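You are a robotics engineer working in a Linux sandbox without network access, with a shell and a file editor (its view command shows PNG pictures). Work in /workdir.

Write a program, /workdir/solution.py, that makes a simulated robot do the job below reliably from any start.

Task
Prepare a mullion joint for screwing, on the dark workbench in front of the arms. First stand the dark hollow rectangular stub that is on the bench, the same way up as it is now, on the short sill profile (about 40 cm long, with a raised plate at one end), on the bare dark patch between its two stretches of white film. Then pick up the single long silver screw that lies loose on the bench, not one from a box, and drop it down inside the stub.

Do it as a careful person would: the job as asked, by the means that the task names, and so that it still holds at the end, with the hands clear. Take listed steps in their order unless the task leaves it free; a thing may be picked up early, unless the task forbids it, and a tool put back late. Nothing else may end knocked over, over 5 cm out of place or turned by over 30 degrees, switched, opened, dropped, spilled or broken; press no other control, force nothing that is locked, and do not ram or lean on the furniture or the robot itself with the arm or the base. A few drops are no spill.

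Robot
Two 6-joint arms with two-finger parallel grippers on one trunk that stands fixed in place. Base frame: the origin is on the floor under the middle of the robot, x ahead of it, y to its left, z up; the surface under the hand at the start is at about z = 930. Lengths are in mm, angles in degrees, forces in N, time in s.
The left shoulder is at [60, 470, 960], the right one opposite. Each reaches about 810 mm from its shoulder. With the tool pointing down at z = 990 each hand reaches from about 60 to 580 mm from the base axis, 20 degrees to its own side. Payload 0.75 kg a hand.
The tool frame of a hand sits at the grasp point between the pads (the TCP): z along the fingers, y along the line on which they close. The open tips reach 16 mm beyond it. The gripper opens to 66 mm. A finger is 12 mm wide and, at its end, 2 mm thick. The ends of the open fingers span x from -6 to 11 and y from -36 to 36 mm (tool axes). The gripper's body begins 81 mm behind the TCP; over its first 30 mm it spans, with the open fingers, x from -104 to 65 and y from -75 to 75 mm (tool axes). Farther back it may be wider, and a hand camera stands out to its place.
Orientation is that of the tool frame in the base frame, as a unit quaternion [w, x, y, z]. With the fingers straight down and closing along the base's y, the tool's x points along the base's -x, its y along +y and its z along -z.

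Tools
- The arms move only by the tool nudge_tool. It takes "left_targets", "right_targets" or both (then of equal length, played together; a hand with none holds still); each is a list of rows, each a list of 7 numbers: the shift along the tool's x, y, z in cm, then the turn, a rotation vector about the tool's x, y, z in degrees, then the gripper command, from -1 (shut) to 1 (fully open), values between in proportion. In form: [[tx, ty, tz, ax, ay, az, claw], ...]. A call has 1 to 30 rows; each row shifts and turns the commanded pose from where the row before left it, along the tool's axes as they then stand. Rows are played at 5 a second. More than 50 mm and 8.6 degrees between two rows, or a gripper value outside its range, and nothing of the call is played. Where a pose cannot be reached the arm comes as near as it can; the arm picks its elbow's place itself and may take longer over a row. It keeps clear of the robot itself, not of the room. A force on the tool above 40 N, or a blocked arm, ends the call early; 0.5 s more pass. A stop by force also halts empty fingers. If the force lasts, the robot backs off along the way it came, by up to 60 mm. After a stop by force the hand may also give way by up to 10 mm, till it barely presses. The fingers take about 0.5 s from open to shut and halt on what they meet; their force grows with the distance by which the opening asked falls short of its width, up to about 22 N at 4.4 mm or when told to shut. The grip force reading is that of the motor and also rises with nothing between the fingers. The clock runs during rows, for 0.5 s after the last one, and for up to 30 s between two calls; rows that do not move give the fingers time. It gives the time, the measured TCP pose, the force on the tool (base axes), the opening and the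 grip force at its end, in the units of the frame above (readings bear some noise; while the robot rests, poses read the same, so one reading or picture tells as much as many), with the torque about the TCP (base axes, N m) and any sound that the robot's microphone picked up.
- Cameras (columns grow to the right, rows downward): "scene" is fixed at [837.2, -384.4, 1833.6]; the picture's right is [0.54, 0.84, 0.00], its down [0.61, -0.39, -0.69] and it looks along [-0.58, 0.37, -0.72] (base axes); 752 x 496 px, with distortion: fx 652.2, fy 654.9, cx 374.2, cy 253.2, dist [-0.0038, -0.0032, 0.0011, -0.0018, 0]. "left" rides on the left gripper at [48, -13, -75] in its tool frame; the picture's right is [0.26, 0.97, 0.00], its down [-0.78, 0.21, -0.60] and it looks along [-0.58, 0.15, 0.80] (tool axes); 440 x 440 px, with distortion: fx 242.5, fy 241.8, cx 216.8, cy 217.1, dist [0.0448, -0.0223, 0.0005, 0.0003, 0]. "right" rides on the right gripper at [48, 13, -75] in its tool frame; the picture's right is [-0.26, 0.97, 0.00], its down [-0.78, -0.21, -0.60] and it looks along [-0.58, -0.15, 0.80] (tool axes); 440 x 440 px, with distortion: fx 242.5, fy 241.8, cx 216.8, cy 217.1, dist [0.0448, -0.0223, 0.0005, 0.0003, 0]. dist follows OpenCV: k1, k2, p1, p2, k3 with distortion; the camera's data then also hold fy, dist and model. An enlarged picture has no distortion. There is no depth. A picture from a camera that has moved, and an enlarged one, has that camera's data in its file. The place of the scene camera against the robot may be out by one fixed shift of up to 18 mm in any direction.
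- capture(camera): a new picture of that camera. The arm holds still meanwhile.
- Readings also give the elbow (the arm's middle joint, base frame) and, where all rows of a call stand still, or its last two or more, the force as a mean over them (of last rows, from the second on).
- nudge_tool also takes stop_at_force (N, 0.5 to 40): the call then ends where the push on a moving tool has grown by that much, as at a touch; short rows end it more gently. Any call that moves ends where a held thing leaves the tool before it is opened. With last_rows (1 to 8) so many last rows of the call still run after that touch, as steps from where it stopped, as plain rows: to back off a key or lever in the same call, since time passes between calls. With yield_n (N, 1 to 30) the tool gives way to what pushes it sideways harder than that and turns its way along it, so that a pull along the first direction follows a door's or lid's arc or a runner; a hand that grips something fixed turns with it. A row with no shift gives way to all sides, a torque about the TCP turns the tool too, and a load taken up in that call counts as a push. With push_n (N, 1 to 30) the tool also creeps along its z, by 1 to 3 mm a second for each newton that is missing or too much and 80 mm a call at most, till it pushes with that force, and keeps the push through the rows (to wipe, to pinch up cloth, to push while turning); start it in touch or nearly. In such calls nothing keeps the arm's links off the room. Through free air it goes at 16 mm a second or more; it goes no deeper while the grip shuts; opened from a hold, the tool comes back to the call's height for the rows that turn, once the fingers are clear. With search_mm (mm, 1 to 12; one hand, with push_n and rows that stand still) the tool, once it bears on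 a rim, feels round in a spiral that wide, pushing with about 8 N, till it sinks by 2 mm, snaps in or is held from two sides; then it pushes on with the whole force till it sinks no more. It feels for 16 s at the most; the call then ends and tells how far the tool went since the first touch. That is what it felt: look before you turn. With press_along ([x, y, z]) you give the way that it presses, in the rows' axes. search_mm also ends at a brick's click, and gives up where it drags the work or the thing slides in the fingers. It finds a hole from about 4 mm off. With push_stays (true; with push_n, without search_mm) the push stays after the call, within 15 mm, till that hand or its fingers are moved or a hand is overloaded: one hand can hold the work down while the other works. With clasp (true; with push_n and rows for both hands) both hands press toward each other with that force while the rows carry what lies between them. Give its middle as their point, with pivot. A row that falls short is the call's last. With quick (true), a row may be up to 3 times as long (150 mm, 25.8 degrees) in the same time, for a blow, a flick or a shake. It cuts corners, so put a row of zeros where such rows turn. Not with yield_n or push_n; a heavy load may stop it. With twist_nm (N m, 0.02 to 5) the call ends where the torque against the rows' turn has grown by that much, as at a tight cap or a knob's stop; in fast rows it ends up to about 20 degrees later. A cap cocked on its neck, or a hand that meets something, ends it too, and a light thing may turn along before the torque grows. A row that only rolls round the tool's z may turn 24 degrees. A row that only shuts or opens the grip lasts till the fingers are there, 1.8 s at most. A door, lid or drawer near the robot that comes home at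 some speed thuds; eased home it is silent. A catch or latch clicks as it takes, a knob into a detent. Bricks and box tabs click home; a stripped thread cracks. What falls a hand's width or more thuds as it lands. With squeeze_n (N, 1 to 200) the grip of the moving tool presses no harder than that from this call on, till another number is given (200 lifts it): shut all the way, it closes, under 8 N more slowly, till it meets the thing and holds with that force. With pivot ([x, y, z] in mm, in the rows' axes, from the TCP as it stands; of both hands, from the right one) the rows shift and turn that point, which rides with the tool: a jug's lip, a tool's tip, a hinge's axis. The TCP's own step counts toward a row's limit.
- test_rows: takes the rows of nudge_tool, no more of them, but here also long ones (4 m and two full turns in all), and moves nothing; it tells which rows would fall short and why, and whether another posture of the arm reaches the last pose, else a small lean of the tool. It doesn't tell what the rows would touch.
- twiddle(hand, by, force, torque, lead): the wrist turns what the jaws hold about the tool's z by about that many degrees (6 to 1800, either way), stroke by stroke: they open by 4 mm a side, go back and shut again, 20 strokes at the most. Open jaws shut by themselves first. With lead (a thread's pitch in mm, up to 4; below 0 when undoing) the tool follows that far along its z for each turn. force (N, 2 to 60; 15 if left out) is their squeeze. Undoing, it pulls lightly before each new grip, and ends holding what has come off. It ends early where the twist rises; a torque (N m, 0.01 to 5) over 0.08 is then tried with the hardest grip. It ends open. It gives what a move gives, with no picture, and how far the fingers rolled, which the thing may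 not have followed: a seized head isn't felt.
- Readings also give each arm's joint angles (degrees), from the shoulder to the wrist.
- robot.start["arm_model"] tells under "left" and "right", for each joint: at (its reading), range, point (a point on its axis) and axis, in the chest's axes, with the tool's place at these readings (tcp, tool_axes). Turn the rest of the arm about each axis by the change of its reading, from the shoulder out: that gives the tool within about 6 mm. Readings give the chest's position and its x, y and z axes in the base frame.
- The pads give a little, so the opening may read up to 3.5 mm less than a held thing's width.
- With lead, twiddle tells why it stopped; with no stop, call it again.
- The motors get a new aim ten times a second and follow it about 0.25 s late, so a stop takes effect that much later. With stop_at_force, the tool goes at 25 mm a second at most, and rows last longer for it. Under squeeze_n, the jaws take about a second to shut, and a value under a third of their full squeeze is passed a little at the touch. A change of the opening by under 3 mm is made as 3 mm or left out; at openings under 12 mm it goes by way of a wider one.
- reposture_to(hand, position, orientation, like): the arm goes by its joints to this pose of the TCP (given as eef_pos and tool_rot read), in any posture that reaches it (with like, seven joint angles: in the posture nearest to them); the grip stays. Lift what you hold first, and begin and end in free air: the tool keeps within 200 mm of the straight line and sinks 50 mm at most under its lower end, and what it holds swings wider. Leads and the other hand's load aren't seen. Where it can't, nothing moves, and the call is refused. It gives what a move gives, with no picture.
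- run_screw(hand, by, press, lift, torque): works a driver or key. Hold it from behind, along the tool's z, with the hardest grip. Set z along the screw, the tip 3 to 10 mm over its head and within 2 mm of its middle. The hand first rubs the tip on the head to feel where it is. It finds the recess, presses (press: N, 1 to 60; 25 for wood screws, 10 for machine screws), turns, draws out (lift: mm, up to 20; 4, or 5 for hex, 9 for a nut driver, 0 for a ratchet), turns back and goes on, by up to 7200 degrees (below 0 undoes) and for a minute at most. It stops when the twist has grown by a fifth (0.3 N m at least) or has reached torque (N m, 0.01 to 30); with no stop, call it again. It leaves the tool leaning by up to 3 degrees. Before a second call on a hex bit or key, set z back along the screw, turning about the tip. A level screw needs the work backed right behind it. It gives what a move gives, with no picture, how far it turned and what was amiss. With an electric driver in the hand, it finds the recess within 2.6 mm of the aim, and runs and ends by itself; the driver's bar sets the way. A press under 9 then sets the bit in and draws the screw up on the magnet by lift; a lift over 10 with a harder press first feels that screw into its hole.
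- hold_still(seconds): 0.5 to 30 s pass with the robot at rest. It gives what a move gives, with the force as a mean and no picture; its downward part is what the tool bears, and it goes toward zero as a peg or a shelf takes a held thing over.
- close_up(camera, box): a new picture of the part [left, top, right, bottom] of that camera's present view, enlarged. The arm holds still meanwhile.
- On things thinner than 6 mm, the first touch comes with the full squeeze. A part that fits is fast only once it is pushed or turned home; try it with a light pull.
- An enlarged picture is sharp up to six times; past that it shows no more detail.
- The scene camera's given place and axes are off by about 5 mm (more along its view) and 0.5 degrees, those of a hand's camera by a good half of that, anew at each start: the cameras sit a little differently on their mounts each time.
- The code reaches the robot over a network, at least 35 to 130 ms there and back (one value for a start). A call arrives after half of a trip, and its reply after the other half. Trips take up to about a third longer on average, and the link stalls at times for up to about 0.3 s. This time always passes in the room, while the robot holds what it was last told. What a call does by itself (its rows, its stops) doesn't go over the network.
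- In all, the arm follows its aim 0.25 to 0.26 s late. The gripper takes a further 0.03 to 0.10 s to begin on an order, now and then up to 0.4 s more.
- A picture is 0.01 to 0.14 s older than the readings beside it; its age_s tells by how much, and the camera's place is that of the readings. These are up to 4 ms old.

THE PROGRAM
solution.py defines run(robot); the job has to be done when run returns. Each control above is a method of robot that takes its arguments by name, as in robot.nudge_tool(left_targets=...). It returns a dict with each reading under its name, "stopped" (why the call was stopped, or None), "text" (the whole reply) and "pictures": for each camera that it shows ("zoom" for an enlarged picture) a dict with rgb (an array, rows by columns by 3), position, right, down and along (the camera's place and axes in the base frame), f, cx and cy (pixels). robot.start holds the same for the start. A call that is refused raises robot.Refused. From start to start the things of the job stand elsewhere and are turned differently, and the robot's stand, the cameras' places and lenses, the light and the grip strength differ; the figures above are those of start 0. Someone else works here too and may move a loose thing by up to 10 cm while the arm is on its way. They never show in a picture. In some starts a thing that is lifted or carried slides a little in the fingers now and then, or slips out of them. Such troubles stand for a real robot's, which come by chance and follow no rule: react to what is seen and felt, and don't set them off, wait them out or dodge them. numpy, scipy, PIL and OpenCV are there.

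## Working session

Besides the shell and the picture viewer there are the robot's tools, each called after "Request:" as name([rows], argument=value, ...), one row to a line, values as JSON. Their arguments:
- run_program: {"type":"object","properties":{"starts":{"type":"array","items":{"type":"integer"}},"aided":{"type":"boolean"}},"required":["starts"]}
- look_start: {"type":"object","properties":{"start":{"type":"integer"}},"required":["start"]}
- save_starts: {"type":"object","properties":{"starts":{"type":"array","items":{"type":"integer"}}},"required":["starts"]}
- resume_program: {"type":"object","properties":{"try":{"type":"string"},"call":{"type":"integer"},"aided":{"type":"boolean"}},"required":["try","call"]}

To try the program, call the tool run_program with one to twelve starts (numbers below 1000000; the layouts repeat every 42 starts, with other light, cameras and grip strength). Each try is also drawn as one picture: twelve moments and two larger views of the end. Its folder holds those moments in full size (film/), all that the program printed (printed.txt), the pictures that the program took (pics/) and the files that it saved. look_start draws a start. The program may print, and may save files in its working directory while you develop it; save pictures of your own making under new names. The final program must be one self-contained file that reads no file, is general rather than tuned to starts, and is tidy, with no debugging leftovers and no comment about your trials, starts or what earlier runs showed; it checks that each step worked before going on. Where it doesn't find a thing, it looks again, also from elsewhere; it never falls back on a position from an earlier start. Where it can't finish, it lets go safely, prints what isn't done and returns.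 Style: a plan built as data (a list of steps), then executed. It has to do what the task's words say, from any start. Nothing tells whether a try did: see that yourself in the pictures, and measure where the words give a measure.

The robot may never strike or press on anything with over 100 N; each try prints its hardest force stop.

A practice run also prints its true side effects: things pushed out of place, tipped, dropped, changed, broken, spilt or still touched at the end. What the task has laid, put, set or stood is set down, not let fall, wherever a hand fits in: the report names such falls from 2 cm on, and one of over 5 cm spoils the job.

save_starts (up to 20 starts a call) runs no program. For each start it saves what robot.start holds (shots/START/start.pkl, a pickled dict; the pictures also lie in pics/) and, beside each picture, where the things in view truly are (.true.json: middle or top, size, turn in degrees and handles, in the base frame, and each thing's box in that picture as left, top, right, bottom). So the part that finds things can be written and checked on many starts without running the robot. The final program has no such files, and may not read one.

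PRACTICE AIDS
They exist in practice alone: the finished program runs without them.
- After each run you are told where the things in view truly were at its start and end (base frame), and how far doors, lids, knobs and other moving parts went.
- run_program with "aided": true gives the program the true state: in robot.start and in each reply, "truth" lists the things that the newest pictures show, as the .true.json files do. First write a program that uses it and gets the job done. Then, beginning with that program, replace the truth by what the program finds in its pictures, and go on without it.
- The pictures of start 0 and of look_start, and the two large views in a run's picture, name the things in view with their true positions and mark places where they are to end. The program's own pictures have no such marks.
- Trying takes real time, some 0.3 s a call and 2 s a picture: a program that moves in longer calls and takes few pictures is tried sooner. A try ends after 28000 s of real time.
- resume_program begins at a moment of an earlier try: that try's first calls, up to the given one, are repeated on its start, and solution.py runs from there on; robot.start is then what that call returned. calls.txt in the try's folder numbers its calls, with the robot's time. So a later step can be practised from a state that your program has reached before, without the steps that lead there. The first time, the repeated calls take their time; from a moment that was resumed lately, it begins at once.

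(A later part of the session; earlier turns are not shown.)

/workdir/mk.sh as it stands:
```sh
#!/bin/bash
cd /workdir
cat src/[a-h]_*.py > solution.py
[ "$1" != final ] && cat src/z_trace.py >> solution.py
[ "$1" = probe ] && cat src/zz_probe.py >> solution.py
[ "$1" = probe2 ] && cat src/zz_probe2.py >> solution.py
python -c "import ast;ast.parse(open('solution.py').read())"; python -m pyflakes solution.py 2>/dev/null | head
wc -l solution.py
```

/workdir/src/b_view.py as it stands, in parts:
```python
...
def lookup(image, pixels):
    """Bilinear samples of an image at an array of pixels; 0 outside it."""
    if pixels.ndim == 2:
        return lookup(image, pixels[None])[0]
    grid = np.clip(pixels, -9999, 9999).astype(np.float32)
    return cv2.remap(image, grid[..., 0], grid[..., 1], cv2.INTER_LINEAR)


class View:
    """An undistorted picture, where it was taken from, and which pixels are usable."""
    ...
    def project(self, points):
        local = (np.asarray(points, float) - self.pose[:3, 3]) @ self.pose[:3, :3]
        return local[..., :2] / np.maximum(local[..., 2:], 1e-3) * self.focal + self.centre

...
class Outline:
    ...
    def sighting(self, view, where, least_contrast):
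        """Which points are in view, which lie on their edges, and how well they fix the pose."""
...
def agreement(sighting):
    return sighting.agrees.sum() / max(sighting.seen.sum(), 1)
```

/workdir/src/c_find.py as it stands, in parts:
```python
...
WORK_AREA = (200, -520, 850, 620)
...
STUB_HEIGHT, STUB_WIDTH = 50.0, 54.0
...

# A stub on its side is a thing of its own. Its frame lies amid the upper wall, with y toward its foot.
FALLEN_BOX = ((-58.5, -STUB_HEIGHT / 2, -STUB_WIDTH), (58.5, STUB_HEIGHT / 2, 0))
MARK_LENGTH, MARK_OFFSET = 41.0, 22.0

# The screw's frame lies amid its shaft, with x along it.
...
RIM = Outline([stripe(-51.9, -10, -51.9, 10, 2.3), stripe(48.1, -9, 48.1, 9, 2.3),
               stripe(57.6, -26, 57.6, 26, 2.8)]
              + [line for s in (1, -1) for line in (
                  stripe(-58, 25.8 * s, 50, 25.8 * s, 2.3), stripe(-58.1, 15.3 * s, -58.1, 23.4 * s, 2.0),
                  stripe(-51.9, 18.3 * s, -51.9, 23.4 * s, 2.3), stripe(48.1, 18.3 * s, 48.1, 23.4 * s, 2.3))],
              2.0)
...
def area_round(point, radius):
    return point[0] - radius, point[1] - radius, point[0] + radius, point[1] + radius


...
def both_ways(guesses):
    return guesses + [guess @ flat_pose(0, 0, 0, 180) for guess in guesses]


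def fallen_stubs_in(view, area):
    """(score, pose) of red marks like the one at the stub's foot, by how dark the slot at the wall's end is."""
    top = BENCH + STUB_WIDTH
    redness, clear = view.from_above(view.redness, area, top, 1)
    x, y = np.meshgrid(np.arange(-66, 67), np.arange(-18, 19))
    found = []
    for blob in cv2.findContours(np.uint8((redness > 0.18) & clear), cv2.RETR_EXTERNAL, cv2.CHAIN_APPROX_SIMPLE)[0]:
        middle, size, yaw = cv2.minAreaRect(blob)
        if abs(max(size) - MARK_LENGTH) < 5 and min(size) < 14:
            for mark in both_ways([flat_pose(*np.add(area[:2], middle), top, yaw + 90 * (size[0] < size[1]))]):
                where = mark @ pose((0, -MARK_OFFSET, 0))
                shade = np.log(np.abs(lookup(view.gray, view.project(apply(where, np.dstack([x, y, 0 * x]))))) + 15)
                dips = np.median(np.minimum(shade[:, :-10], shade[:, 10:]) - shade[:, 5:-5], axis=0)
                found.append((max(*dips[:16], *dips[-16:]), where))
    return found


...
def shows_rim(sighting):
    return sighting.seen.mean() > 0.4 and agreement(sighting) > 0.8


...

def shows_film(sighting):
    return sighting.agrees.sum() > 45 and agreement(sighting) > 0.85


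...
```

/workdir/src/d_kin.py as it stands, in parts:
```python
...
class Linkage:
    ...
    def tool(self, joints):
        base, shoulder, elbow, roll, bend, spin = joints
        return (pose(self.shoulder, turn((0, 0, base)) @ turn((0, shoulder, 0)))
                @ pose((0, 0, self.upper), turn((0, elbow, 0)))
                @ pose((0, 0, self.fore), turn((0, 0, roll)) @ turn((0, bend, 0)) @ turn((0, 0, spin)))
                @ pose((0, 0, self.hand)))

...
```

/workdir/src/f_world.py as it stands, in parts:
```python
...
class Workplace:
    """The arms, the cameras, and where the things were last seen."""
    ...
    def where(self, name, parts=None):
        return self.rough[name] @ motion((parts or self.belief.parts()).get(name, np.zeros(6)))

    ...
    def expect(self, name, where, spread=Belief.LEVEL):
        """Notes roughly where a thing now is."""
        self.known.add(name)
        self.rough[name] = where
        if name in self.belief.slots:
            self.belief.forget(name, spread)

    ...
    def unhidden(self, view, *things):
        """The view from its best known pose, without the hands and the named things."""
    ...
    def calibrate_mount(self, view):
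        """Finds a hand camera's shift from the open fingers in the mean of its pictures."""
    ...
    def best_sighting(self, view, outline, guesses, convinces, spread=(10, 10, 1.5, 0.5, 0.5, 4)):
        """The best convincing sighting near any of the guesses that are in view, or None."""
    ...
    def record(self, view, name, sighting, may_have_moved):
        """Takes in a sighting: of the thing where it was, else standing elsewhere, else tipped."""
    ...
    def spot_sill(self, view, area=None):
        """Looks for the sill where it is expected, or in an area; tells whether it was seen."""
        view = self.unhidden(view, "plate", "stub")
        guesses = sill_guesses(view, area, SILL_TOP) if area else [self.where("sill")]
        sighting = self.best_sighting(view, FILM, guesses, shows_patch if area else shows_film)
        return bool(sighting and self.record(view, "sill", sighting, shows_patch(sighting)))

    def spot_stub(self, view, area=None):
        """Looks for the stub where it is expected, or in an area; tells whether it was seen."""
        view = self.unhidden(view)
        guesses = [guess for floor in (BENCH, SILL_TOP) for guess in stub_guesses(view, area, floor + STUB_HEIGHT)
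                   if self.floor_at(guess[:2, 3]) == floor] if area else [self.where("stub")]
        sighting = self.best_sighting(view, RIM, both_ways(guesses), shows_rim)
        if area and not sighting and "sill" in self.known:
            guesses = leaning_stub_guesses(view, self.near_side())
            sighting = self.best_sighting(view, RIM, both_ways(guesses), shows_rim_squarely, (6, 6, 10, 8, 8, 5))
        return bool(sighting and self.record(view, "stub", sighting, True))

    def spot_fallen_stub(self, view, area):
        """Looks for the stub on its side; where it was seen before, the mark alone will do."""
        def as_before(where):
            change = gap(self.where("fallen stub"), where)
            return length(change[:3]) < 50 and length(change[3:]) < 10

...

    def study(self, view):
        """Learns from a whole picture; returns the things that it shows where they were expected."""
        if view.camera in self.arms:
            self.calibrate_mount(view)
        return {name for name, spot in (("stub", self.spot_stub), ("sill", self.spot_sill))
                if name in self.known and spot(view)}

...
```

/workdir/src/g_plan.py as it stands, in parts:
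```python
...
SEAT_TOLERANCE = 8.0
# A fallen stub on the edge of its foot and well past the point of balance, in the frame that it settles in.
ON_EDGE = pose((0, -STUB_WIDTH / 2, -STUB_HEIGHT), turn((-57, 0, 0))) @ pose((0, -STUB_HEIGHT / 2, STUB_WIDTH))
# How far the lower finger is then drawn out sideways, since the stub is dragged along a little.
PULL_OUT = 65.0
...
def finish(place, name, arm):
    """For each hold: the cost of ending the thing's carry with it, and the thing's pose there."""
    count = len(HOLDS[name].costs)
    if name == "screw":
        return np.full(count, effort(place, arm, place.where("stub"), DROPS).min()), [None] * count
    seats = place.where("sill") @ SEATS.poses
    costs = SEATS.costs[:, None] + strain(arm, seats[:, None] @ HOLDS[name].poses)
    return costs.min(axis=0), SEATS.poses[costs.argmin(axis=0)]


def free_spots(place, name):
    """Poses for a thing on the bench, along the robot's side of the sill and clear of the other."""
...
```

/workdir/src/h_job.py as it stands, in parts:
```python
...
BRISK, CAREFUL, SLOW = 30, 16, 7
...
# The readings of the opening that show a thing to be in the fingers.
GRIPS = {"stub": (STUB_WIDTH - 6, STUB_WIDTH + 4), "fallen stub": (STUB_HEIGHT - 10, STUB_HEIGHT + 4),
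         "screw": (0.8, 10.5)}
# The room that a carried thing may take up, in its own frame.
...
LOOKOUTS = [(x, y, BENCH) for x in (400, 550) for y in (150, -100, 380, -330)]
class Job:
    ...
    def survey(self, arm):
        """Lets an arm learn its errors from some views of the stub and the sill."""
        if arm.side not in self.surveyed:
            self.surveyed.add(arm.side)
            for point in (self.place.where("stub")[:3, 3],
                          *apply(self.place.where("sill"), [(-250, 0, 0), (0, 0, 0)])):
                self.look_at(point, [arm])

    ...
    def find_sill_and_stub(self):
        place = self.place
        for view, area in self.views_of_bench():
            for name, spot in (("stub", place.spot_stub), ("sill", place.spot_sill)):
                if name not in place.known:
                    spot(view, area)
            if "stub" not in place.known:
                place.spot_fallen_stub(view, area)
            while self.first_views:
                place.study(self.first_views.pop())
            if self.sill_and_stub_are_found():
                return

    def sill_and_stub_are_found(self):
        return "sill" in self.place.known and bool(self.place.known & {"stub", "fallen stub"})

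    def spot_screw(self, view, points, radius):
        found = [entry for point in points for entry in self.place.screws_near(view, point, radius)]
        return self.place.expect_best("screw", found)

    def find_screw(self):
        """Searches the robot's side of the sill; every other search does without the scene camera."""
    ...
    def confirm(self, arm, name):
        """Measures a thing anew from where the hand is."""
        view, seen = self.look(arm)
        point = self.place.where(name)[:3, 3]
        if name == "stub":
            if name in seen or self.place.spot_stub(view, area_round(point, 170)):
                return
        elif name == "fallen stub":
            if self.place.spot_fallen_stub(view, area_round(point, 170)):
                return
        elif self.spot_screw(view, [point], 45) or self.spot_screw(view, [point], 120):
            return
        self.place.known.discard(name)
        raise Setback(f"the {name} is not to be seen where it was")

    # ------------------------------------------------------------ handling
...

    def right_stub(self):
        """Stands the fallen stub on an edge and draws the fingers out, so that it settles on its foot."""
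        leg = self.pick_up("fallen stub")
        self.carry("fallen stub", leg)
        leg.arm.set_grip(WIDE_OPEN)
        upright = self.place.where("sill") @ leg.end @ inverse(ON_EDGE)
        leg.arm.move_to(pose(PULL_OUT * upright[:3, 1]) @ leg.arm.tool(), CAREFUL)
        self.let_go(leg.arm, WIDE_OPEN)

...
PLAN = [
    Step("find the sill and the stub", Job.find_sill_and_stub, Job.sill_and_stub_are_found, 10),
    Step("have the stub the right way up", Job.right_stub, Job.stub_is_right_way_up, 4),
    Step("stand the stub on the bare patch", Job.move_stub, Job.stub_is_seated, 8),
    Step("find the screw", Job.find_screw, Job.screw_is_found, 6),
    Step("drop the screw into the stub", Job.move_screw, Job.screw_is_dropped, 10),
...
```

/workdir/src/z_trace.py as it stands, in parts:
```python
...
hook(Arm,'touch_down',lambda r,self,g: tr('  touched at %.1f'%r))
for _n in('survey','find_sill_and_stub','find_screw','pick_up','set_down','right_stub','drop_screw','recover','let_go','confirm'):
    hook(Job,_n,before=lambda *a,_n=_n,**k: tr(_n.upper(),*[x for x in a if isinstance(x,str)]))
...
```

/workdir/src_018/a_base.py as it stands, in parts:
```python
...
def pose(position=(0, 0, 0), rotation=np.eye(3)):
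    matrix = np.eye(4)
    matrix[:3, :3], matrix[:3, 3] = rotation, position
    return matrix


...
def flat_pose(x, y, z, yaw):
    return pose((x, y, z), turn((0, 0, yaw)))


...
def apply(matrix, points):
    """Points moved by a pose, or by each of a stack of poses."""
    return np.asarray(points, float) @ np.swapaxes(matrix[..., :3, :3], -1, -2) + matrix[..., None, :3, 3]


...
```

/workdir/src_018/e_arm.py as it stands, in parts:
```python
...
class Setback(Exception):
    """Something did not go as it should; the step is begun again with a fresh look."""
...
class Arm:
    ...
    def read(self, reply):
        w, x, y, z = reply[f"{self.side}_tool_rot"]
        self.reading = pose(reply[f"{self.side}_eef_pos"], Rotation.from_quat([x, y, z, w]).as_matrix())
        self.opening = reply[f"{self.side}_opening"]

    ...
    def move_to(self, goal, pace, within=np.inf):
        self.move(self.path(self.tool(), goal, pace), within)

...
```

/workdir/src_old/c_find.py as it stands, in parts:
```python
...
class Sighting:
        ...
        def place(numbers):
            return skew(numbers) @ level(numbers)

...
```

View /workdir/v/a.png

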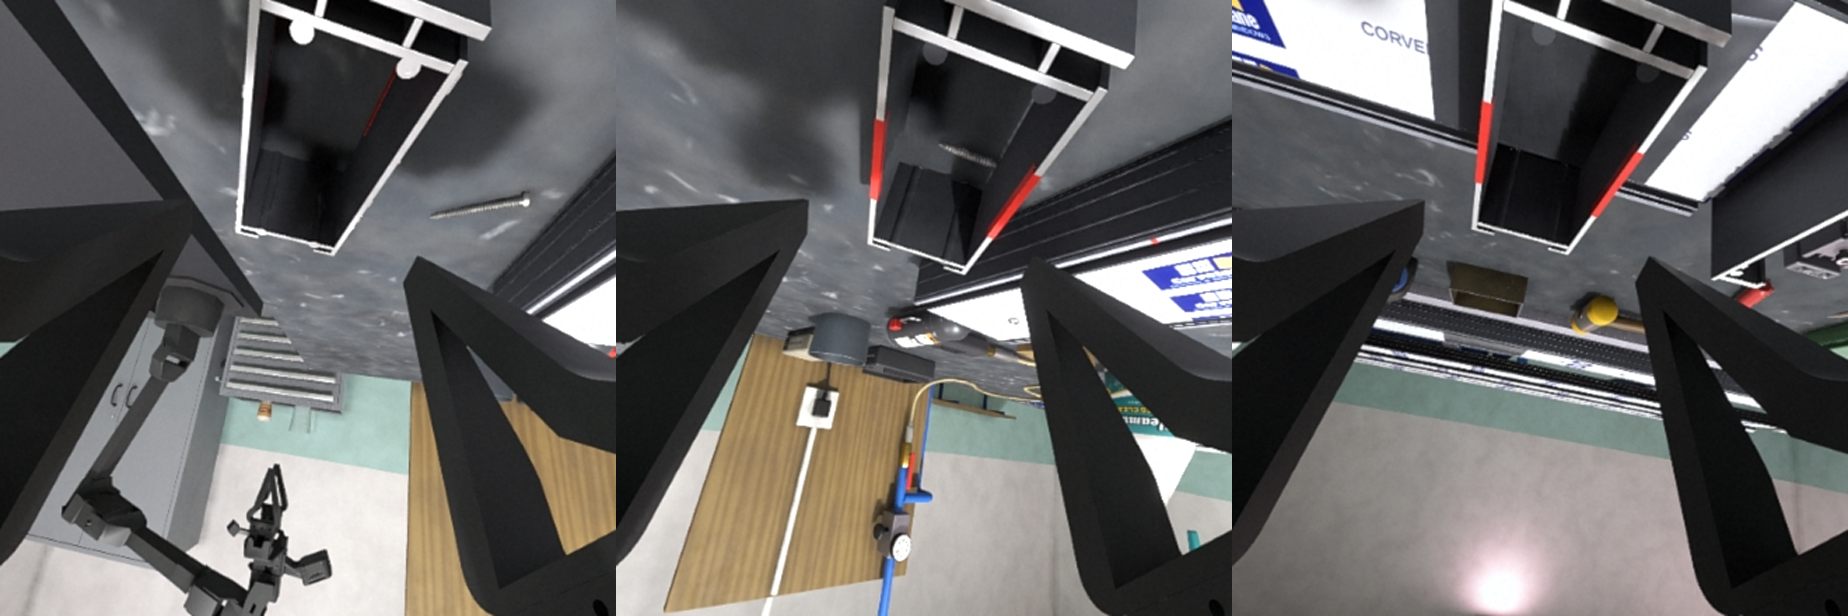

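```bash
cd /workdir && cat > t28.py <<'E'
import pickle,numpy as np,cv2
L=pickle.load(open('runs/023_start136/log.pkl','rb'))
a=L[26][2]['pictures']['left']['rgb']
L=pickle.load(open('runs/023_start130/log.pkl','rb'))
b=L[31][2]['pictures']['left']['rgb']
L=pickle.load(open('runs/023_start135/log.pkl','rb'))
k=[i for i,(k,kw,r) in enumerate(L) if k=='capture' and kw['camera']!='scene' and i>24][0]
c=list(L[k][2]['pictures'].values())[0]['rgb']
cv2.imwrite('v/a.png',cv2.resize(np.hstack([a,b,c]),None,fx=1.4,fy=1.4,interpolation=cv2.INTER_CUBIC)[...,::-1])
E
python t28.py; cat t25.py
```

```text
# replays the pictures of a run, then searches the later ones for the stub
exec(open('dev.py').read())
import sys
for run_ in sys.argv[1:]:
  L=pickle.load(open(run_+'/log.pkl','rb'))
  class R: start=L[0][2]
  p=Workplace(R); print(run_); planned=False
  for i,(k,kw,r) in enumerate(L[:48]):
    if 'left_eef_pos' in r:
        for a in p.arms.values(): a.read(r); a.grip=a.opening
    if k!='capture': continue
    c=kw['camera']; v=View(c,r['pictures'][c])
    if i<20:
        if 'stub' not in p.rough: p.spot_stub(v,WORK_AREA); p.spot_sill(v,WORK_AREA)
        else: p.study(v)
    else:
        p.known-={'stub','fallen stub'}; p.study(v)
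        ok=p.spot_stub(v,WORK_AREA)
        T=[(x['centre'],x['yaw'],x['tilt']) for x in r['truth'] if x['name']=='grey mullion stub']
        w=p.where('stub'); f=fallen_stubs_in(p.unhidden(v),WORK_AREA)
        print(i,c,ok,T if not planned else '',*((apply(w,[(0,0,-25)])[0],round(yaw_of(w)),round(np.degrees(np.arccos(min(1,w[2,2]))))) if ok else ()),['%.2f %.0f %.0f %.0f'%(s,*w[:2,3],yaw_of(w)) for s,w in f])
        if not planned and (ok or p.spot_fallen_stub(v,WORK_AREA)):
            planned=True; t=time.time(); n='stub' if ok else 'fallen stub'
            try:
                g=next_leg(p,n); e=p.where('sill')@g.end@g.hold; print('   leg',g.arm.side,'%.1f'%g.cost,angles_of(g.hold),e[:3,3],angles_of(e),g.arm.linkage.joints(e),'%.1fs'%(time.time()-t))
            except Setback as e: print(e)
```

View /workdir/v/a.png

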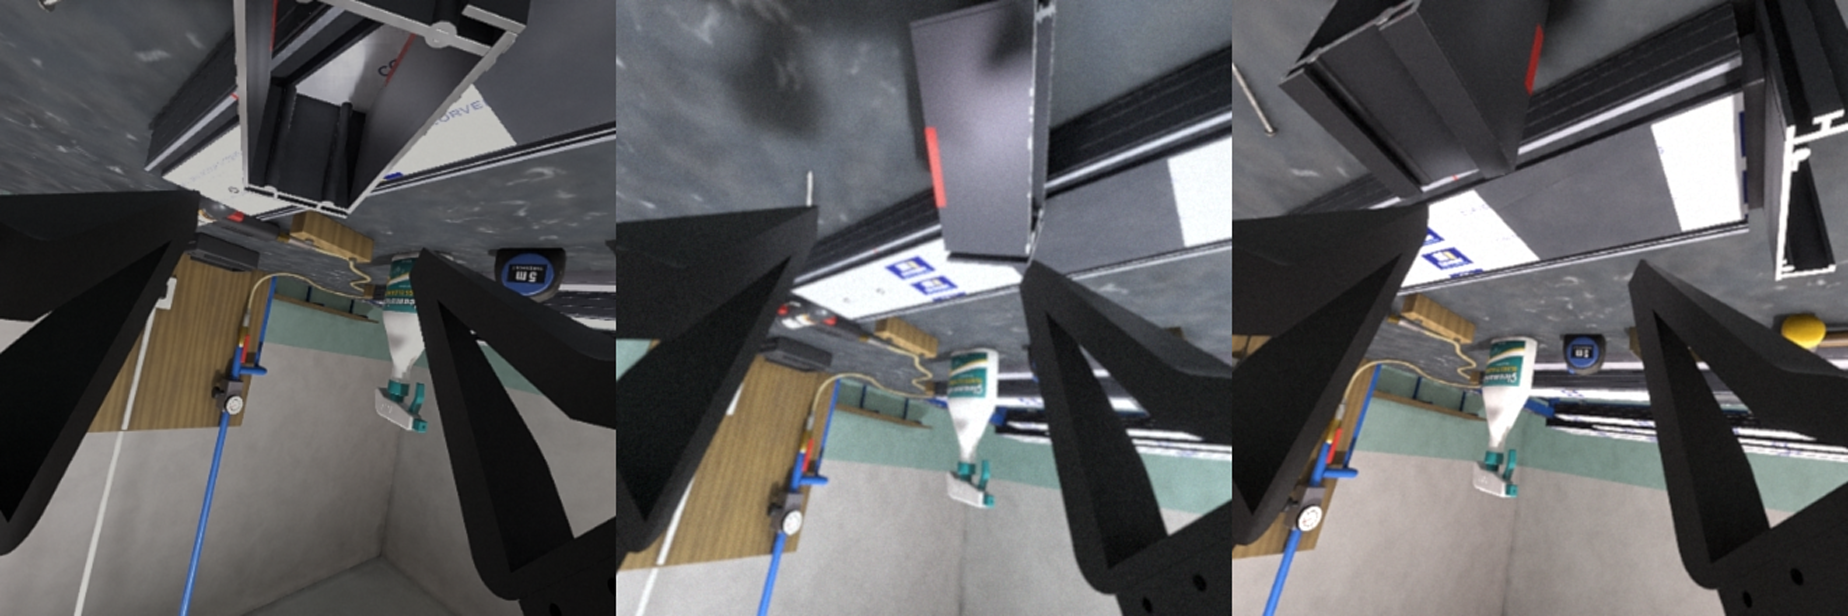

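```bash
cd /workdir && cat > t29.py <<'E'
# replays runs; prints rim redness for each accepted sighting, and the best agreement where none was accepted
exec(open('dev.py').read())
import sys
from multiprocessing import Pool
MARKS=np.array([[(x,y,0) for x in range(-15,16,3)] for y in (-25.8,25.8)],float)
def one(run_):
  L=pickle.load(open(run_+'/log.pkl','rb'))
  class R: start=L[0][2]
  p=Workplace(R); out=[]
  for i,(k,kw,r) in enumerate(L[:60]):
    if 'left_eef_pos' in r:
        for a in p.arms.values(): a.read(r); a.grip=a.opening
    if k!='capture': continue
    c=kw['camera']; v=View(c,r['pictures'][c])
    if 'sill' not in p.rough: p.spot_stub(v,WORK_AREA); p.spot_sill(v,WORK_AREA)
    T=[x for x in r['truth'] if x['name']=='grey mullion stub']
    if not T or 'sill' not in p.known: continue
    T=T[0]
    if c!='scene': p.calibrate_mount(v)
    p.spot_sill(v)
    u=p.unhidden(v)
    g=flat_pose(*T['centre'][:2],T['centre'][2]+25,T['yaw'])
    s=p.best_sighting(u,RIM,both_ways([g]),lambda s:True)
    if s is None: continue
    px=u.project(apply(u.pose@s.relative,MARKS)); red=np.median(lookup(u.redness,px),axis=1); vis=lookup(u.clear,px).mean(axis=1)
    out.append((run_[5:],i,c,T['tilt'],s.seen.mean(),agreement(s),int(s.agrees[RIM.line<3].sum()),red,vis))
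  return out
if __name__=='__main__':
  res=sum(Pool(8).map(one,sys.argv[1:]),[])
  pickle.dump(res,open('v/red.pkl','wb'))
  np.set_printoptions(precision=2)
  up=[e for e in res if e[3]<3 and e[5]>0.8 and e[4]>0.4]
  print(len(up),'upright: max of min',max(e[7].min() for e in up),'max of max',max(e[7].max() for e in up))
  for e in res:
    if e[3]>150 or (e[4]>0.4 and 0.45<e[5]<0.85): print(*e[:4],'%.2f %.2f'%e[4:6],*e[6:])
E
nproc; python t29.py runs/023_start* runs/024_start* runs/020_start* runs/019_start* 2>&1 | tail -70
```

```text
2
164 upright: max of min 0.055594303 max of max 0.06414292
023_start129 27 scene 174 1.00 0.87 45 [0.48 0.32] [1. 1.]
023_start129 30 left 174 0.94 0.74 16 [0.66 0.64] [1. 1.]
023_start129 56 left 180 0.90 0.99 29 [0.58 0.64] [1. 1.]
023_start130 33 left 81 0.53 0.60 0 [-0.06 -0.1 ] [1. 0.]
023_start134 27 left 33 0.62 0.51 10 [-0.01 -0.05] [1. 1.]
023_start134 29 left 33 1.00 0.45 11 [-0.   -0.11] [1. 1.]
023_start136 26 left 0 0.91 0.64 32 [0.02 0.  ] [1. 1.]
023_start136 30 left 0 0.93 0.65 36 [0.03 0.  ] [1. 1.]
023_start136 34 left 0 0.94 0.64 35 [0.03 0.  ] [1. 1.]
023_start136 38 left 0 0.93 0.62 34 [0.03 0.  ] [1. 1.]
024_start144 19 left 0 0.91 0.84 24 [-0.01 -0.02] [1. 1.]
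020_start130 27 scene 90 1.00 0.46 25 [-0.08  0.54] [1. 1.]
020_start130 57 scene 90 0.71 0.48 23 [-0.09  0.52] [1. 1.]
019_start127 24 left 28 1.00 0.48 22 [ 0.   -0.04] [1. 1.]
019_start130 27 scene 90 1.00 0.50 25 [-0.07  0.52] [1. 1.]
019_start130 28 scene 90 1.00 0.48 25 [-0.06  0.53] [1. 1.]
```

```bash
cd /workdir && rm -rf src_024 && cp -r src src_024 && python - <<'E'
def sub(f,a,b):
    s=open(f).read(); assert s.count(a)==1,(f,a,s.count(a)); open(f,'w').write(s.replace(a,b))
c='src/c_find.py'
sub(c,'''# A stub on its side is a thing of its own. Its frame lies amid the upper wall, with y toward its foot.
FALLEN_BOX = ((-58.5, -STUB_HEIGHT / 2, -STUB_WIDTH), (58.5, STUB_HEIGHT / 2, 0))
MARK_LENGTH, MARK_OFFSET = 41.0, 22.0
''','''# A stub on its side or upside down is a thing of its own. Its frame lies amid the upper face, with y
# toward the side that it has to be rolled onto.
STUB_STATES = {"stub", "fallen stub"}
FALLEN_BOX = ((-58.5, -STUB_HEIGHT / 2, -STUB_WIDTH), (58.5, STUB_HEIGHT / 2, 0))
# Each long wall has a red mark round the edge of its foot.
MARK_LENGTH, MARK_OFFSET, MARK_REDNESS = 41.0, 22.0, 0.18
''')
sub(c,'''    for blob in cv2.findContours(np.uint8((redness > 0.18) & clear), cv2.RETR_EXTERNAL, cv2.CHAIN_APPROX_SIMPLE)[0]:
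''','''    red = np.uint8((redness > MARK_REDNESS) & clear)
    for blob in cv2.findContours(red, cv2.RETR_EXTERNAL, cv2.CHAIN_APPROX_SIMPLE)[0]:
''')
sub(c,'''def shows_film(sighting):
''','''def shows_most_of_rim(sighting):
    """Whether it shows enough to keep track of the rim, which fades where the film lies behind it."""
    return shows_rim(sighting) or agreement(sighting) > 0.55 and sighting.agrees[RIM.line < 3].sum() >= 16


def shows_foot(view, sighting):
    """Whether the cut face that was sighted is the one with the red marks."""
    marks = [(x, y, 0) for x, y in product(range(-15, 16, 3), (-25.8, 25.8))]
    return lookup(view.redness, view.project(apply(view.pose @ sighting.relative, marks))).mean() > MARK_REDNESS


def shows_film(sighting):
''')
f='src/f_world.py'
sub(f,'''        """Notes roughly where a thing now is."""
        self.known.add(name)
''','''        """Notes roughly where a thing now is."""
        if name in STUB_STATES:
            self.known -= STUB_STATES
        self.known.add(name)
''')
sub(f,'''        """Looks for the stub where it is expected, or in an area; tells whether it was seen."""
''','''        """Looks for the stub's cut face where it is expected, or in an area; tells whether it was seen."""
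''')
sub(f,'''both_ways(guesses), shows_rim)
''','''both_ways(guesses), shows_rim if area else shows_most_of_rim)
''')
sub(f,'''        return bool(sighting and self.record(view, "stub", sighting, True))
''','''        if not (sighting and self.record(view, "stub", sighting, shows_rim(sighting))):
            return False
        if shows_foot(view, sighting):
            self.expect("fallen stub", self.where("stub"))
        return True
''')
sub(f,'length(change[:3]) < 50','length(change[:3]) < 35')
sub(f,'''    def study(self, view):
''','''    def search_stub(self, view, area):
        return self.spot_stub(view, area) or self.spot_fallen_stub(view, area)

    def study(self, view):
''')
h='src/h_job.py'
sub(h,'''GRIPS = {"stub": (STUB_WIDTH - 6, STUB_WIDTH + 4), "fallen stub": (STUB_HEIGHT - 10, STUB_HEIGHT + 4),
''','''GRIPS = {"stub": (STUB_WIDTH - 6, STUB_WIDTH + 4), "fallen stub": (STUB_HEIGHT - 10, STUB_WIDTH + 4),
''')
sub(h,'''            for point in (self.place.where("stub")[:3, 3],
                          *apply(self.place.where("sill"), [(-250, 0, 0), (0, 0, 0)])):
''','''            points = [self.place.where(name)[:3, 3] for name in self.place.known & STUB_STATES]
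            for point in (*points, *apply(self.place.where("sill"), [(-250, 0, 0), (0, 0, 0)])):
''')
sub(h,'''            for name, spot in (("stub", place.spot_stub), ("sill", place.spot_sill)):
                if name not in place.known:
                    spot(view, area)
            if "stub" not in place.known:
                place.spot_fallen_stub(view, area)
''','''            if not place.known & STUB_STATES:
                place.search_stub(view, area)
            if "sill" not in place.known:
                place.spot_sill(view, area)
''')
sub(h,'''bool(self.place.known & {"stub", "fallen stub"})''','''bool(self.place.known & STUB_STATES)''')
sub(h,'''        if name == "stub":
            if name in seen or self.place.spot_stub(view, area_round(point, 170)):
                return
        elif name == "fallen stub":
            if self.place.spot_fallen_stub(view, area_round(point, 170)):
                return
        elif self.spot_screw(view, [point], 45) or self.spot_screw(view, [point], 120):
            return
        self.place.known.discard(name)
        raise Setback(f"the {name} is not to be seen where it was")
''','''        if name == "screw":
            found = self.spot_screw(view, [point], 45) or self.spot_screw(view, [point], 120)
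        else:
            found = "stub" in seen or self.place.search_stub(view, area_round(point, 170))
        if not (found and name in self.place.known):
            self.place.known.discard(name)
            raise Setback(f"the {name} is not to be seen where it was")
''')
sub(h,'''    def right_stub(self):
        """Stands the fallen stub on an edge and draws the fingers out, so that it settles on its foot."""
''','''    def roll_stub(self):
        """Stands the fallen stub on an edge and draws the fingers out, so that it settles a quarter turn on."""
''')
sub(h,'''        upright = self.place.where("sill") @ leg.end @ inverse(ON_EDGE)
        leg.arm.move_to(pose(PULL_OUT * upright[:3, 1]) @ leg.arm.tool(), CAREFUL)
''','''        settled = self.place.where("sill") @ leg.end @ inverse(ON_EDGE)
        self.lookouts = [settled[:3, 3], *LOOKOUTS]
        leg.arm.move_to(pose(PULL_OUT * settled[:3, 1]) @ leg.arm.tool(), CAREFUL)
''')
sub(h,'Job.right_stub, Job.stub_is_right_way_up, 4','Job.roll_stub, Job.stub_is_right_way_up, 6')
sub('src/g_plan.py' if 'ON_EDGE =' in open('src/g_plan.py').read() else f,'# A fallen stub on the edge of its foot and well past','# A fallen stub on a long edge and well past')
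sub('src/z_trace.py',"'right_stub'","'roll_stub'")
open('src/zz_probe2.py','w').write('''

# ======== practice probe: rolls the stub the wrong way first, twice
PR={'n':0}
_sf=shows_foot
def shows_foot(view,s): return PR['n']==0 or _sf(view,s)
_fi=fallen_stubs_in
def fallen_stubs_in(view,area):
    r=_fi(view,area)
    return [(a,w@flat_pose(0,0,0,180)) for a,w in r] if PR['n']==1 else r
def _roll(job):
    if 'screw' not in job.place.known: job.find_screw()
    Job.roll_stub(job); PR['n']+=1; print('PROBE rolled',PR['n'])
PLAN[1]=PLAN[1]._replace(act=_roll,tries=8)
PLAN[0]=PLAN[0]._replace(tries=8)
PLAN[2:5]=[]
''')
E
./mk.sh probe2
```

```text
1501 solution.py
```

Request:
run_program(starts=[149,150,151,152], aided=true)

```text
start 149: the program ran to its end; ended at 703 s after 245 calls; force stops 0; side effects: stub tipped; picture: runs/025_start149/film.png
truly, at the start (base frame, mm): grey mullion stub middle [438.0, 307.0, 955.0], turned 97.0 degrees; sill profile top top [550.0, 240.0, 975.0], turned 180.0 degrees; long screw middle [446.0, 67.0, 934.0], turned 32.0 degrees; sill end channel middle [548.0, 354.0, 959.0], slid to 9.0 (shut 0.0, open 20.0); black-topped battery middle [575.0, -473.0, 953.0], turned -95.0 degrees; short sill profile middle [550.0, 150.0, 952.0], turned 180.0 degrees; front sill screw middle [550.0, 50.0, 964.0], turned 180.0 degrees; battery charger plug middle [690.0, -637.0, 1060.0], turned -180.0 degrees; grey air screwdriver direction switch middle [560.0, -190.0, 953.0], slid to 0.0 (shut 0.0, open 12.0); rear sill screw middle [550.0, -10.0, 964.0], turned 180.0 degrees; second connector far cheek middle [630.0, 481.0, 947.0], slid to 3.2 (shut 0.0, open 3.0); second connector screw middle [630.0, 500.0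, 959.0], turned to 1800.0 degrees (shut 0.0, open 1800.0)
truly, at the end (base frame, mm): grey mullion stub middle [306.0, 188.0, 957.0], turned 119.0 degrees; sill profile top top [550.0, 240.0, 975.0], turned 180.0 degrees; long screw middle [446.0, 67.0, 934.0], turned 32.0 degrees; grey mullion stub bore top [287.0, 172.0, 957.0], turned 119.0 degrees; sill end channel middle [548.0, 354.0, 959.0], slid to 9.0 (shut 0.0, open 20.0); black-topped battery middle [575.0, -473.0, 953.0], turned -95.0 degrees; scrap tin middle [560.0, -330.0, 960.0], turned -180.0 degrees; second connector screw middle [630.0, 500.0, 959.0], turned to 1800.0 degrees (shut 0.0, open 1800.0); second connector far cheek middle [630.0, 481.0, 947.0], slid to 3.2 (shut 0.0, open 3.0); second connector near cheek middle [630.0, 519.0, 947.0], slid to 3.2 (shut 0.0, open 3.0); mullion connector middle [630.0, 500.0, 945.0], turned 180.0 degrees; hand screwdriver middle [645.0, 649.0, 945.0], turned -12.0 degrees; grey air screwdriver direction switch middle [560.0, -190.0, 953.0], slid to 0.0 (shut 0.0, open 12.0); battery charger plug middle [690.0, -637.0, 1060.0], turned -180.0 degrees
truly, parts that move: sill end channel slides from 0 (shut) to 20 (open) mm: 9 at the start, 9 to 9 on the way, 9 at the end; grey air screwdriver direction switch slides from 0 (shut) to 12 (open) mm: 0 at the start, 0 to 0 on the way, 0 at the end; second connector far cheek slides from 0 (shut) to 3 (open) mm: 3.2 at the start, 3.2 to 3.2 on the way, 3.2 at the end; second connector screw turns from 0 (shut) to 1800 (open) degrees: 1800 at the start, 1800 to 1800 on the way, 1800 at the end; second connector near cheek slides from 0 (shut) to 3 (open) mm: 3.2 at the start, 3.2 to 3.2 on the way, 3.2 at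 the end; grey air screwdriver spindle turns from 0 (shut) to 360 (open) degrees: 0 at the start, 0 to 0 on the way, 0 at the end; grey air screwdriver trigger slides from 0 (shut) to 6 (open) mm: -0 at the start, -0 to -0 on the way, -0 at the end; spray bottle trigger turns from 0 (shut) to 20 (open) degrees: -0 at the start, -0 to -0 on the way, -0 at the end
PROBE rolled 1
PROBE rolled 2
PROBE rolled 3
PROBE rolled 4
NOT DONE: find the sill and the stub
NOT DONE: have the stub the right way up
Done: take the hands clear

start 150: the program ran to its end; ended at 167 s after 94 calls; force stops 0; side effects: none; picture: runs/025_start150/film.png
truly, at the start (base frame, mm): grey mullion stub middle [348.0, 143.0, 955.0], turned 54.0 degrees; sill profile top top [550.0, 240.0, 975.0], turned 180.0 degrees; long screw middle [398.0, 47.0, 934.0], turned 40.0 degrees; grey mullion stub bore top [346.0, 140.0, 930.0], turned 54.0 degrees; black-topped battery middle [575.0, -473.0, 953.0], turned -95.0 degrees; short sill profile middle [550.0, 150.0, 952.0], turned 180.0 degrees; scrap tin middle [560.0, -330.0, 960.0], turned -180.0 degrees; aluminium scrap middle [560.0, -349.0, 939.0], turned -90.0 degrees; aluminium scrap middle [560.0, -330.0, 939.0], turned -90.0 degrees; sill end channel middle [548.0, 354.0, 959.0], slid to 9.0 (shut 0.0, open 20.0); front sill screw middle [550.0, 50.0, 964.0], turned 180.0 degrees; rear sill screw middle [550.0, -10.0, 964.0], turned 180.0 degrees; battery charger plug middle [690.0, -637.0, 1060.0], turned -180.0 degrees; grey air screwdriver direction switch middle [560.0, -190.0, 953.0], slid to 0.0 (shut 0.0, open 12.0)
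truly, at the end (base frame, mm): grey mullion stub middle [345.0, 214.0, 955.0], turned -177.0 degrees; sill profile top top [550.0, 240.0, 975.0], turned 180.0 degrees; long screw middle [398.0, 47.0, 934.0], turned 40.0 degrees; grey mullion stub bore top [349.0, 214.0, 930.0], turned -177.0 degrees; black-topped battery middle [575.0, -473.0, 953.0], turned -95.0 degrees; sill end channel middle [548.0, 354.0, 959.0], slid to 9.0 (shut 0.0, open 20.0); scrap tin middle [560.0, -330.0, 960.0], turned -180.0 degrees; aluminium scrap middle [560.0, -349.0, 939.0], turned -90.0 degrees; aluminium scrap middle [560.0, -330.0, 939.0], turned -90.0 degrees; battery charger plug middle [690.0, -637.0, 1060.0], turned -180.0 degrees; grey air screwdriver direction switch middle [560.0, -190.0, 953.0], slid to 0.0 (shut 0.0, open 12.0)
truly, parts that move: sill end channel slides from 0 (shut) to 20 (open) mm: 9 at the start, 9 to 9 on the way, 9 at the end; grey air screwdriver direction switch slides from 0 (shut) to 12 (open) mm: 0 at the start, 0 to 0 on the way, 0 at the end; grey air screwdriver spindle turns from 0 (shut) to 360 (open) degrees: 0 at the start, 0 to 0 on the way, 0 at the end; grey air screwdriver trigger slides from 0 (shut) to 6 (open) mm: -0 at the start, -0 to -0 on the way, -0 at the end
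PROBE rolled 1
PROBE rolled 2
PROBE rolled 3
Done: find the sill and the stub
Done: have the stub the right way up
Done: take the hands clear

start 151: the program ran to its end; ended at 235 s after 130 calls; force stops 0; side effects: none; picture: runs/025_start151/film.png
truly, at the start (base frame, mm): grey mullion stub middle [320.0, 158.0, 955.0], turned 170.0 degrees; sill profile top top [550.0, 140.0, 975.0], turned 180.0 degrees; long screw middle [456.0, -68.0, 934.0], turned 94.0 degrees; grey mullion stub bore top [324.0, 157.0, 930.0], turned 170.0 degrees; scrap tin middle [560.0, -430.0, 960.0], turned -180.0 degrees; sill end channel middle [548.0, 254.0, 959.0], slid to 9.0 (shut 0.0, open 20.0); black-topped battery middle [575.0, -573.0, 953.0], turned -95.0 degrees; short sill profile middle [550.0, 50.0, 952.0], turned 180.0 degrees; grey air screwdriver middle [673.0, -259.0, 947.0], turned 90.0 degrees; front sill screw middle [550.0, -50.0, 964.0], turned 180.0 degrees
truly, at the end (base frame, mm): grey mullion stub middle [339.0, -92.0, 955.0], turned 90.0 degrees; sill profile top top [550.0, 140.0, 975.0], turned 180.0 degrees; long screw middle [456.0, -68.0, 934.0], turned 94.0 degrees; grey mullion stub bore top [339.0, -96.0, 930.0], turned 90.0 degrees; scrap tin middle [560.0, -430.0, 960.0], turned -180.0 degrees; black-topped battery middle [575.0, -573.0, 953.0], turned -95.0 degrees; hand screwdriver middle [645.0, 549.0, 945.0], turned -12.0 degrees; grey air screwdriver direction switch middle [560.0, -290.0, 953.0], slid to 0.0 (shut 0.0, open 12.0); sill end channel middle [548.0, 254.0, 959.0], slid to 9.0 (shut 0.0, open 20.0); second connector screw middle [630.0, 400.0, 959.0], turned to 1800.0 degrees (shut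 0.0, open 1800.0); second connector near cheek middle [630.0, 419.0, 947.0], slid to 3.2 (shut 0.0, open 3.0); mullion connector middle [630.0, 400.0, 945.0], turned 180.0 degrees; second connector far cheek middle [630.0, 381.0, 947.0], slid to 3.2 (shut 0.0, open 3.0); grey air screwdriver middle [673.0, -259.0, 947.0], turned 90.0 degrees
truly, parts that move: sill end channel slides from 0 (shut) to 20 (open) mm: 9 at the start, 9 to 9 on the way, 9 at the end; second connector screw turns from 0 (shut) to 1800 (open) degrees: 1800 at the start, 1800 to 1800 on the way, 1800 at the end; second connector near cheek slides from 0 (shut) to 3 (open) mm: 3.2 at the start, 3.2 to 3.2 on the way, 3.2 at the end; second connector far cheek slides from 0 (shut) to 3 (open) mm: 3.2 at the start, 3.2 to 3.2 on the way, 3.2 at the end; grey air screwdriver spindle turns from 0 (shut) to 360 (open) degrees: 0 at the start, 0 to 0 on the way, 0 at the end; grey air screwdriver direction switch slides from 0 (shut) to 12 (open) mm: 0 at the start, 0 to 0 on the way, 0 at the end; grey air screwdriver trigger slides from 0 (shut) to 6 (open) mm: -0 at the start, -0 to -0 on the way, -0 at the end
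PROBE rolled 1
PROBE rolled 2
PROBE rolled 3
PROBE rolled 4
Done: find the sill and the stub
Done: have the stub the right way up
Done: take the hands clear

start 152: the program ran to its end; ended at 219 s after 126 calls; force stops 0; side effects: none; picture: runs/025_start152/film.png
truly, at the start (base frame, mm): grey mullion stub middle [422.0, 218.0, 955.0], turned 140.0 degrees; sill profile top top [600.0, 240.0, 975.0], turned 180.0 degrees; long screw middle [462.0, 31.0, 934.0], turned 127.0 degrees; grey mullion stub bore top [425.0, 215.0, 930.0], turned 140.0 degrees; sill end channel middle [598.0, 354.0, 959.0], slid to 9.0 (shut 0.0, open 20.0); short sill profile middle [600.0, 150.0, 952.0], turned 180.0 degrees; black-topped battery middle [625.0, -473.0, 953.0], turned -95.0 degrees; scrap tin middle [610.0, -330.0, 960.0], turned -180.0 degrees; front sill screw middle [600.0, 50.0, 964.0], turned 180.0 degrees; rear sill screw middle [600.0, -10.0, 964.0], turned 180.0 degrees
truly, at the end (base frame, mm): grey mullion stub middle [393.0, 262.0, 955.0], turned 90.0 degrees; sill profile top top [600.0, 240.0, 975.0], turned 180.0 degrees; long screw middle [462.0, 31.0, 934.0], turned 127.0 degrees; grey mullion stub bore top [393.0, 258.0, 930.0], turned 90.0 degrees; sill end channel middle [598.0, 354.0, 959.0], slid to 9.0 (shut 0.0, open 20.0); black-topped battery middle [625.0, -473.0, 953.0], turned -95.0 degrees; scrap tin middle [610.0, -330.0, 960.0], turned -180.0 degrees; second connector far cheek middle [680.0, 481.0, 947.0], slid to 3.2 (shut 0.0, open 3.0); mullion connector middle [680.0, 500.0, 945.0], turned 180.0 degrees
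truly, parts that move: sill end channel slides from 0 (shut) to 20 (open) mm: 9 at the start, 9 to 9 on the way, 9 at the end; second connector screw turns from 0 (shut) to 1800 (open) degrees: 1800 at the start, 1800 to 1800 on the way, 1800 at the end; second connector far cheek slides from 0 (shut) to 3 (open) mm: 3.2 at the start, 3.2 to 3.2 on the way, 3.2 at the end; second connector near cheek slides from 0 (shut) to 3 (open) mm: 3.2 at the start, 3.2 to 3.2 on the way, 3.2 at the end; grey air screwdriver spindle turns from 0 (shut) to 360 (open) degrees: 0 at the start, 0 to 0 on the way, 0 at the end; grey air screwdriver direction switch slides from 0 (shut) to 12 (open) mm: 0 at the start, 0 to 0 on the way, 0 at the end; grey air screwdriver trigger slides from 0 (shut) to 6 (open) mm: -0 at the start, -0 to -0 on the way, -0 at the end
PROBE rolled 1
PROBE rolled 2
PROBE rolled 3
PROBE rolled 4
Done: find the sill and the stub
Done: have the stub the right way up
Done: take the hands clear
```

```bash
cd /workdir && for s in 149 150 151 152; do echo "=== $s"; grep -E 'truth  stub|ROLL|leg|touched|fallen (scene|left|right) \[\(|RECOVER' runs/025_start$s/trace.txt | cut -c1-130 | awk '{k=$0; sub(/^ *[0-9]+ +[0-9.]+ +/,"",k); if(k!=p) print; p=k}' | grep -v 'leg' | head -34; done
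```

```text
=== 149
  1   0.0       truth  stub [438.0, 307.0, 955.0] 97.0 tilt 0
 10  15.2 ROLL_STUB
 12  19.8       truth  stub [438.0, 307.0, 955.0] 97.0 tilt 0
 38  57.1   touched at -1.7
 42  62.3       truth  stub [340.0, 300.0, 957.0] 150.0 tilt 90
 42  62.3     fallen scene [('-0.00', '[360.8 334.9 984.0 y150.3]'), ('0.24', '[339.0 296.7 984.0 y-29.7]')]
 45  73.5       truth  stub [340.0, 300.0, 957.0] 150.0 tilt 90
 47  80.3     fallen left [('-0.00', '[363.0 334.8 984.0 y149.0]'), ('0.42', '[340.3 297.1 984.0 y-31.0]')]
 47  80.3 ROLL_STUB
 49  86.7       truth  stub [340.0, 300.0, 957.0] 150.0 tilt 90
 49  86.7     fallen left [('-0.01', '[362.4 335.3 984.0 y150.3]'), ('0.54', '[340.5 297.1 984.0 y-29.7]')]
 69 113.8   touched at -2.0
 73 119.1       truth  stub [342.0, 208.0, 955.0] 120.0 tilt 180
 73 119.1 ROLL_STUB
 75 124.9       truth  stub [342.0, 208.0, 955.0] 120.0 tilt 180
 95 150.5   touched at -3.3
 99 155.7       truth  stub [340.0, 310.0, 957.0] 90.0 tilt 90
 99 155.7     fallen scene [('0.42', '[338.5 306.0 984.0 y90.0]'), ('0.01', '[294.5 306.0 984.0 y-90.0]')]
 99 155.7 ROLL_STUB
101 165.0       truth  stub [340.0, 310.0, 957.0] 90.0 tilt 90
101 165.0     fallen left [('2.27', '[338.0 306.5 984.0 y90.0]'), ('0.00', '[294.0 306.5 984.0 y-90.0]')]
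121 192.8   touched at -1.5
125 198.1       truth  stub [306.0, 188.0, 957.0] 119.0 tilt 90
129 216.2     fallen left [('0.00', '[305.6 184.5 984.0 y119.4]'), ('0.01', '[267.3 162.9 984.0 y-60.6]')]
131 221.1       truth  stub [306.0, 188.0, 957.0] 119.0 tilt 90
159 337.6     fallen left [('0.00', '[306.9 185.5 984.0 y119.1]'), ('0.01', '[268.5 164.1 984.0 y-60.9]')]
161 343.6       truth  stub [306.0, 188.0, 957.0] 119.0 tilt 90
189 459.1     fallen left [('0.00', '[307.1 185.5 984.0 y119.1]'), ('0.01', '[268.6 164.1 984.0 y-60.9]')]
191 465.3       truth  stub [306.0, 188.0, 957.0] 119.0 tilt 90
219 584.1     fallen left [('0.00', '[306.9 185.8 984.0 y119.5]'), ('0.00', '[268.6 164.1 984.0 y-60.5]')]
221 589.5       truth  stub [306.0, 188.0, 957.0] 119.0 tilt 90
=== 150
  1   0.0       truth  stub [348.0, 143.0, 955.0] 54.0 tilt 0
  6   6.8 ROLL_STUB
  9  18.6       truth  stub [348.0, 143.0, 955.0] 54.0 tilt 0
 35  56.0   touched at 2.0
 39  61.4       truth  stub [344.0, 255.0, 957.0] 117.0 tilt 90
 39  61.4     fallen scene [('0.00', '[403.7 283.3 984.0 y116.6]'), ('0.43', '[364.3 263.7 984.0 y-63.4]'), ('0.18', '[388.0 273.2
 39  61.4 ROLL_STUB
 41  68.7       truth  stub [344.0, 255.0, 957.0] 117.0 tilt 90
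 41  68.7     fallen left [('0.00', '[388.1 274.3 984.0 y116.6]'), ('1.10', '[348.7 254.6 984.0 y-63.4]')]
 59  93.4   touched at 8.8
 63  98.7       truth  stub [308.0, 135.0, 957.0] 119.0 tilt 90
 63  98.7     fallen scene [('-0.00', '[370.5 172.4 984.0 y118.6]'), ('0.24', '[331.9 151.3 984.0 y-61.4]'), ('-0.01', '[596.9 -15
 66 111.7       truth  stub [308.0, 135.0, 957.0] 119.0 tilt 90
 66 111.7     fallen scene [('0.01', '[370.5 172.4 984.0 y118.6]'), ('0.21', '[331.9 151.3 984.0 y-61.4]'), ('0.13', '[352.7 155.7
 66 111.7 ROLL_STUB
 69 126.0       truth  stub [308.0, 135.0, 957.0] 119.0 tilt 90
 69 126.0     fallen left [('0.00', '[350.8 155.6 984.0 y119.1]'), ('1.12', '[312.4 134.3 984.0 y-60.9]')]
 89 154.9   touched at -0.9
 93 160.2       truth  stub [345.0, 214.0, 955.0] -177.0 tilt 0
=== 151
  1   0.0       truth  stub [320.0, 158.0, 955.0] 170.0 tilt 0
  6   6.9 ROLL_STUB
  8  16.1       truth  stub [320.0, 158.0, 955.0] 170.0 tilt 0
 34  52.7   touched at -0.5
 38  58.9       truth  stub [337.0, 61.0, 957.0] 90.0 tilt 90
 38  58.9     fallen scene [('0.00', '[430.5 0.5 984.0 y90.0]'), ('0.17', '[386.5 0.5 984.0 y-90.0]')]
 40  69.0       truth  stub [337.0, 61.0, 957.0] 90.0 tilt 90
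 40  69.0     fallen scene [('-0.01', '[430.0 -0.0 984.0 y90.0]'), ('0.13', '[386.0 0.0 984.0 y-90.0]')]
 43  80.0       truth  stub [337.0, 61.0, 957.0] 90.0 tilt 90
 43  80.0     fallen left [('0.01', '[386.5 56.3 984.0 y90.0]'), ('1.63', '[342.5 56.3 984.0 y-90.0]')]
 43  80.0 ROLL_STUB
 45  86.0       truth  stub [337.0, 61.0, 957.0] 90.0 tilt 90
 45  86.0     fallen left [('0.02', '[386.0 56.3 984.0 y90.0]'), ('0.47', '[342.0 56.3 984.0 y-90.0]')]
 64 113.2   touched at -0.2
 68 120.0       truth  stub [333.0, -90.0, 955.0] 87.0 tilt 180
 68 120.0 ROLL_STUB
 73 141.6       truth  stub [333.0, -90.0, 955.0] 87.0 tilt 180
 99 178.6   touched at 0.4
103 184.8       truth  stub [335.0, 13.0, 957.0] 89.0 tilt 90
103 184.8     fallen scene [('0.55', '[340.0 10.0 984.0 y90.0]'), ('-0.00', '[296.0 10.0 984.0 y-90.0]')]
103 184.8 ROLL_STUB
105 193.0       truth  stub [335.0, 13.0, 957.0] 89.0 tilt 90
105 193.0     fallen right [('1.53', '[338.8 10.4 984.0 y88.4]'), ('0.00', '[294.8 11.6 984.0 y-91.6]')]
125 220.9   touched at 0.5
129 226.4       truth  stub [339.0, -92.0, 955.0] 90.0 tilt 0
=== 152
  1   0.0       truth  stub [422.0, 218.0, 955.0] 140.0 tilt 0
  6   6.7 ROLL_STUB
  9  17.8       truth  stub [422.0, 218.0, 955.0] 140.0 tilt 0
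 40  59.0   touched at 0.3
 44  64.6       truth  stub [397.0, 161.0, 957.0] 82.0 tilt 90
 44  64.6     fallen scene [('0.00', '[465.9 128.2 984.0 y81.9]'), ('0.13', '[422.3 134.5 984.0 y-98.1]')]
 46  75.0       truth  stub [397.0, 161.0, 957.0] 82.0 tilt 90
 46  75.0     fallen scene [('0.01', '[465.9 128.1 984.0 y81.5]'), ('0.13', '[422.4 134.7 984.0 y-98.5]')]
 49  88.9       truth  stub [397.0, 161.0, 957.0] 82.0 tilt 90
 49  88.9     fallen left [('-0.00', '[439.3 154.7 984.0 y81.9]'), ('1.99', '[395.7 160.9 984.0 y-98.1]')]
 49  88.9 ROLL_STUB
 51  96.8       truth  stub [397.0, 161.0, 957.0] 82.0 tilt 90
 51  96.8     fallen left [('0.01', '[438.4 154.4 984.0 y81.9]'), ('2.07', '[394.9 160.6 984.0 y-98.1]')]
 72 126.0   touched at -1.7
 76 131.6       truth  stub [387.0, 261.0, 955.0] 89.0 tilt 180
 76 131.6 ROLL_STUB
 78 137.6       truth  stub [387.0, 261.0, 955.0] 89.0 tilt 180
 95 162.9   touched at 11.3
 99 168.5       truth  stub [412.0, 169.0, 957.0] 122.0 tilt 90
 99 168.5     fallen scene [('0.89', '[407.5 169.1 984.0 y121.3]'), ('-0.01', '[369.9 146.2 984.0 y-58.7]')]
 99 168.5 ROLL_STUB
101 177.8       truth  stub [412.0, 169.0, 957.0] 122.0 tilt 90
101 177.8     fallen left [('1.20', '[409.2 168.6 984.0 y121.6]'), ('0.02', '[371.7 145.5 984.0 y-58.4]')]
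121 206.1   touched at -1.4
125 211.7       truth  stub [393.0, 262.0, 955.0] 90.0 tilt 0
```

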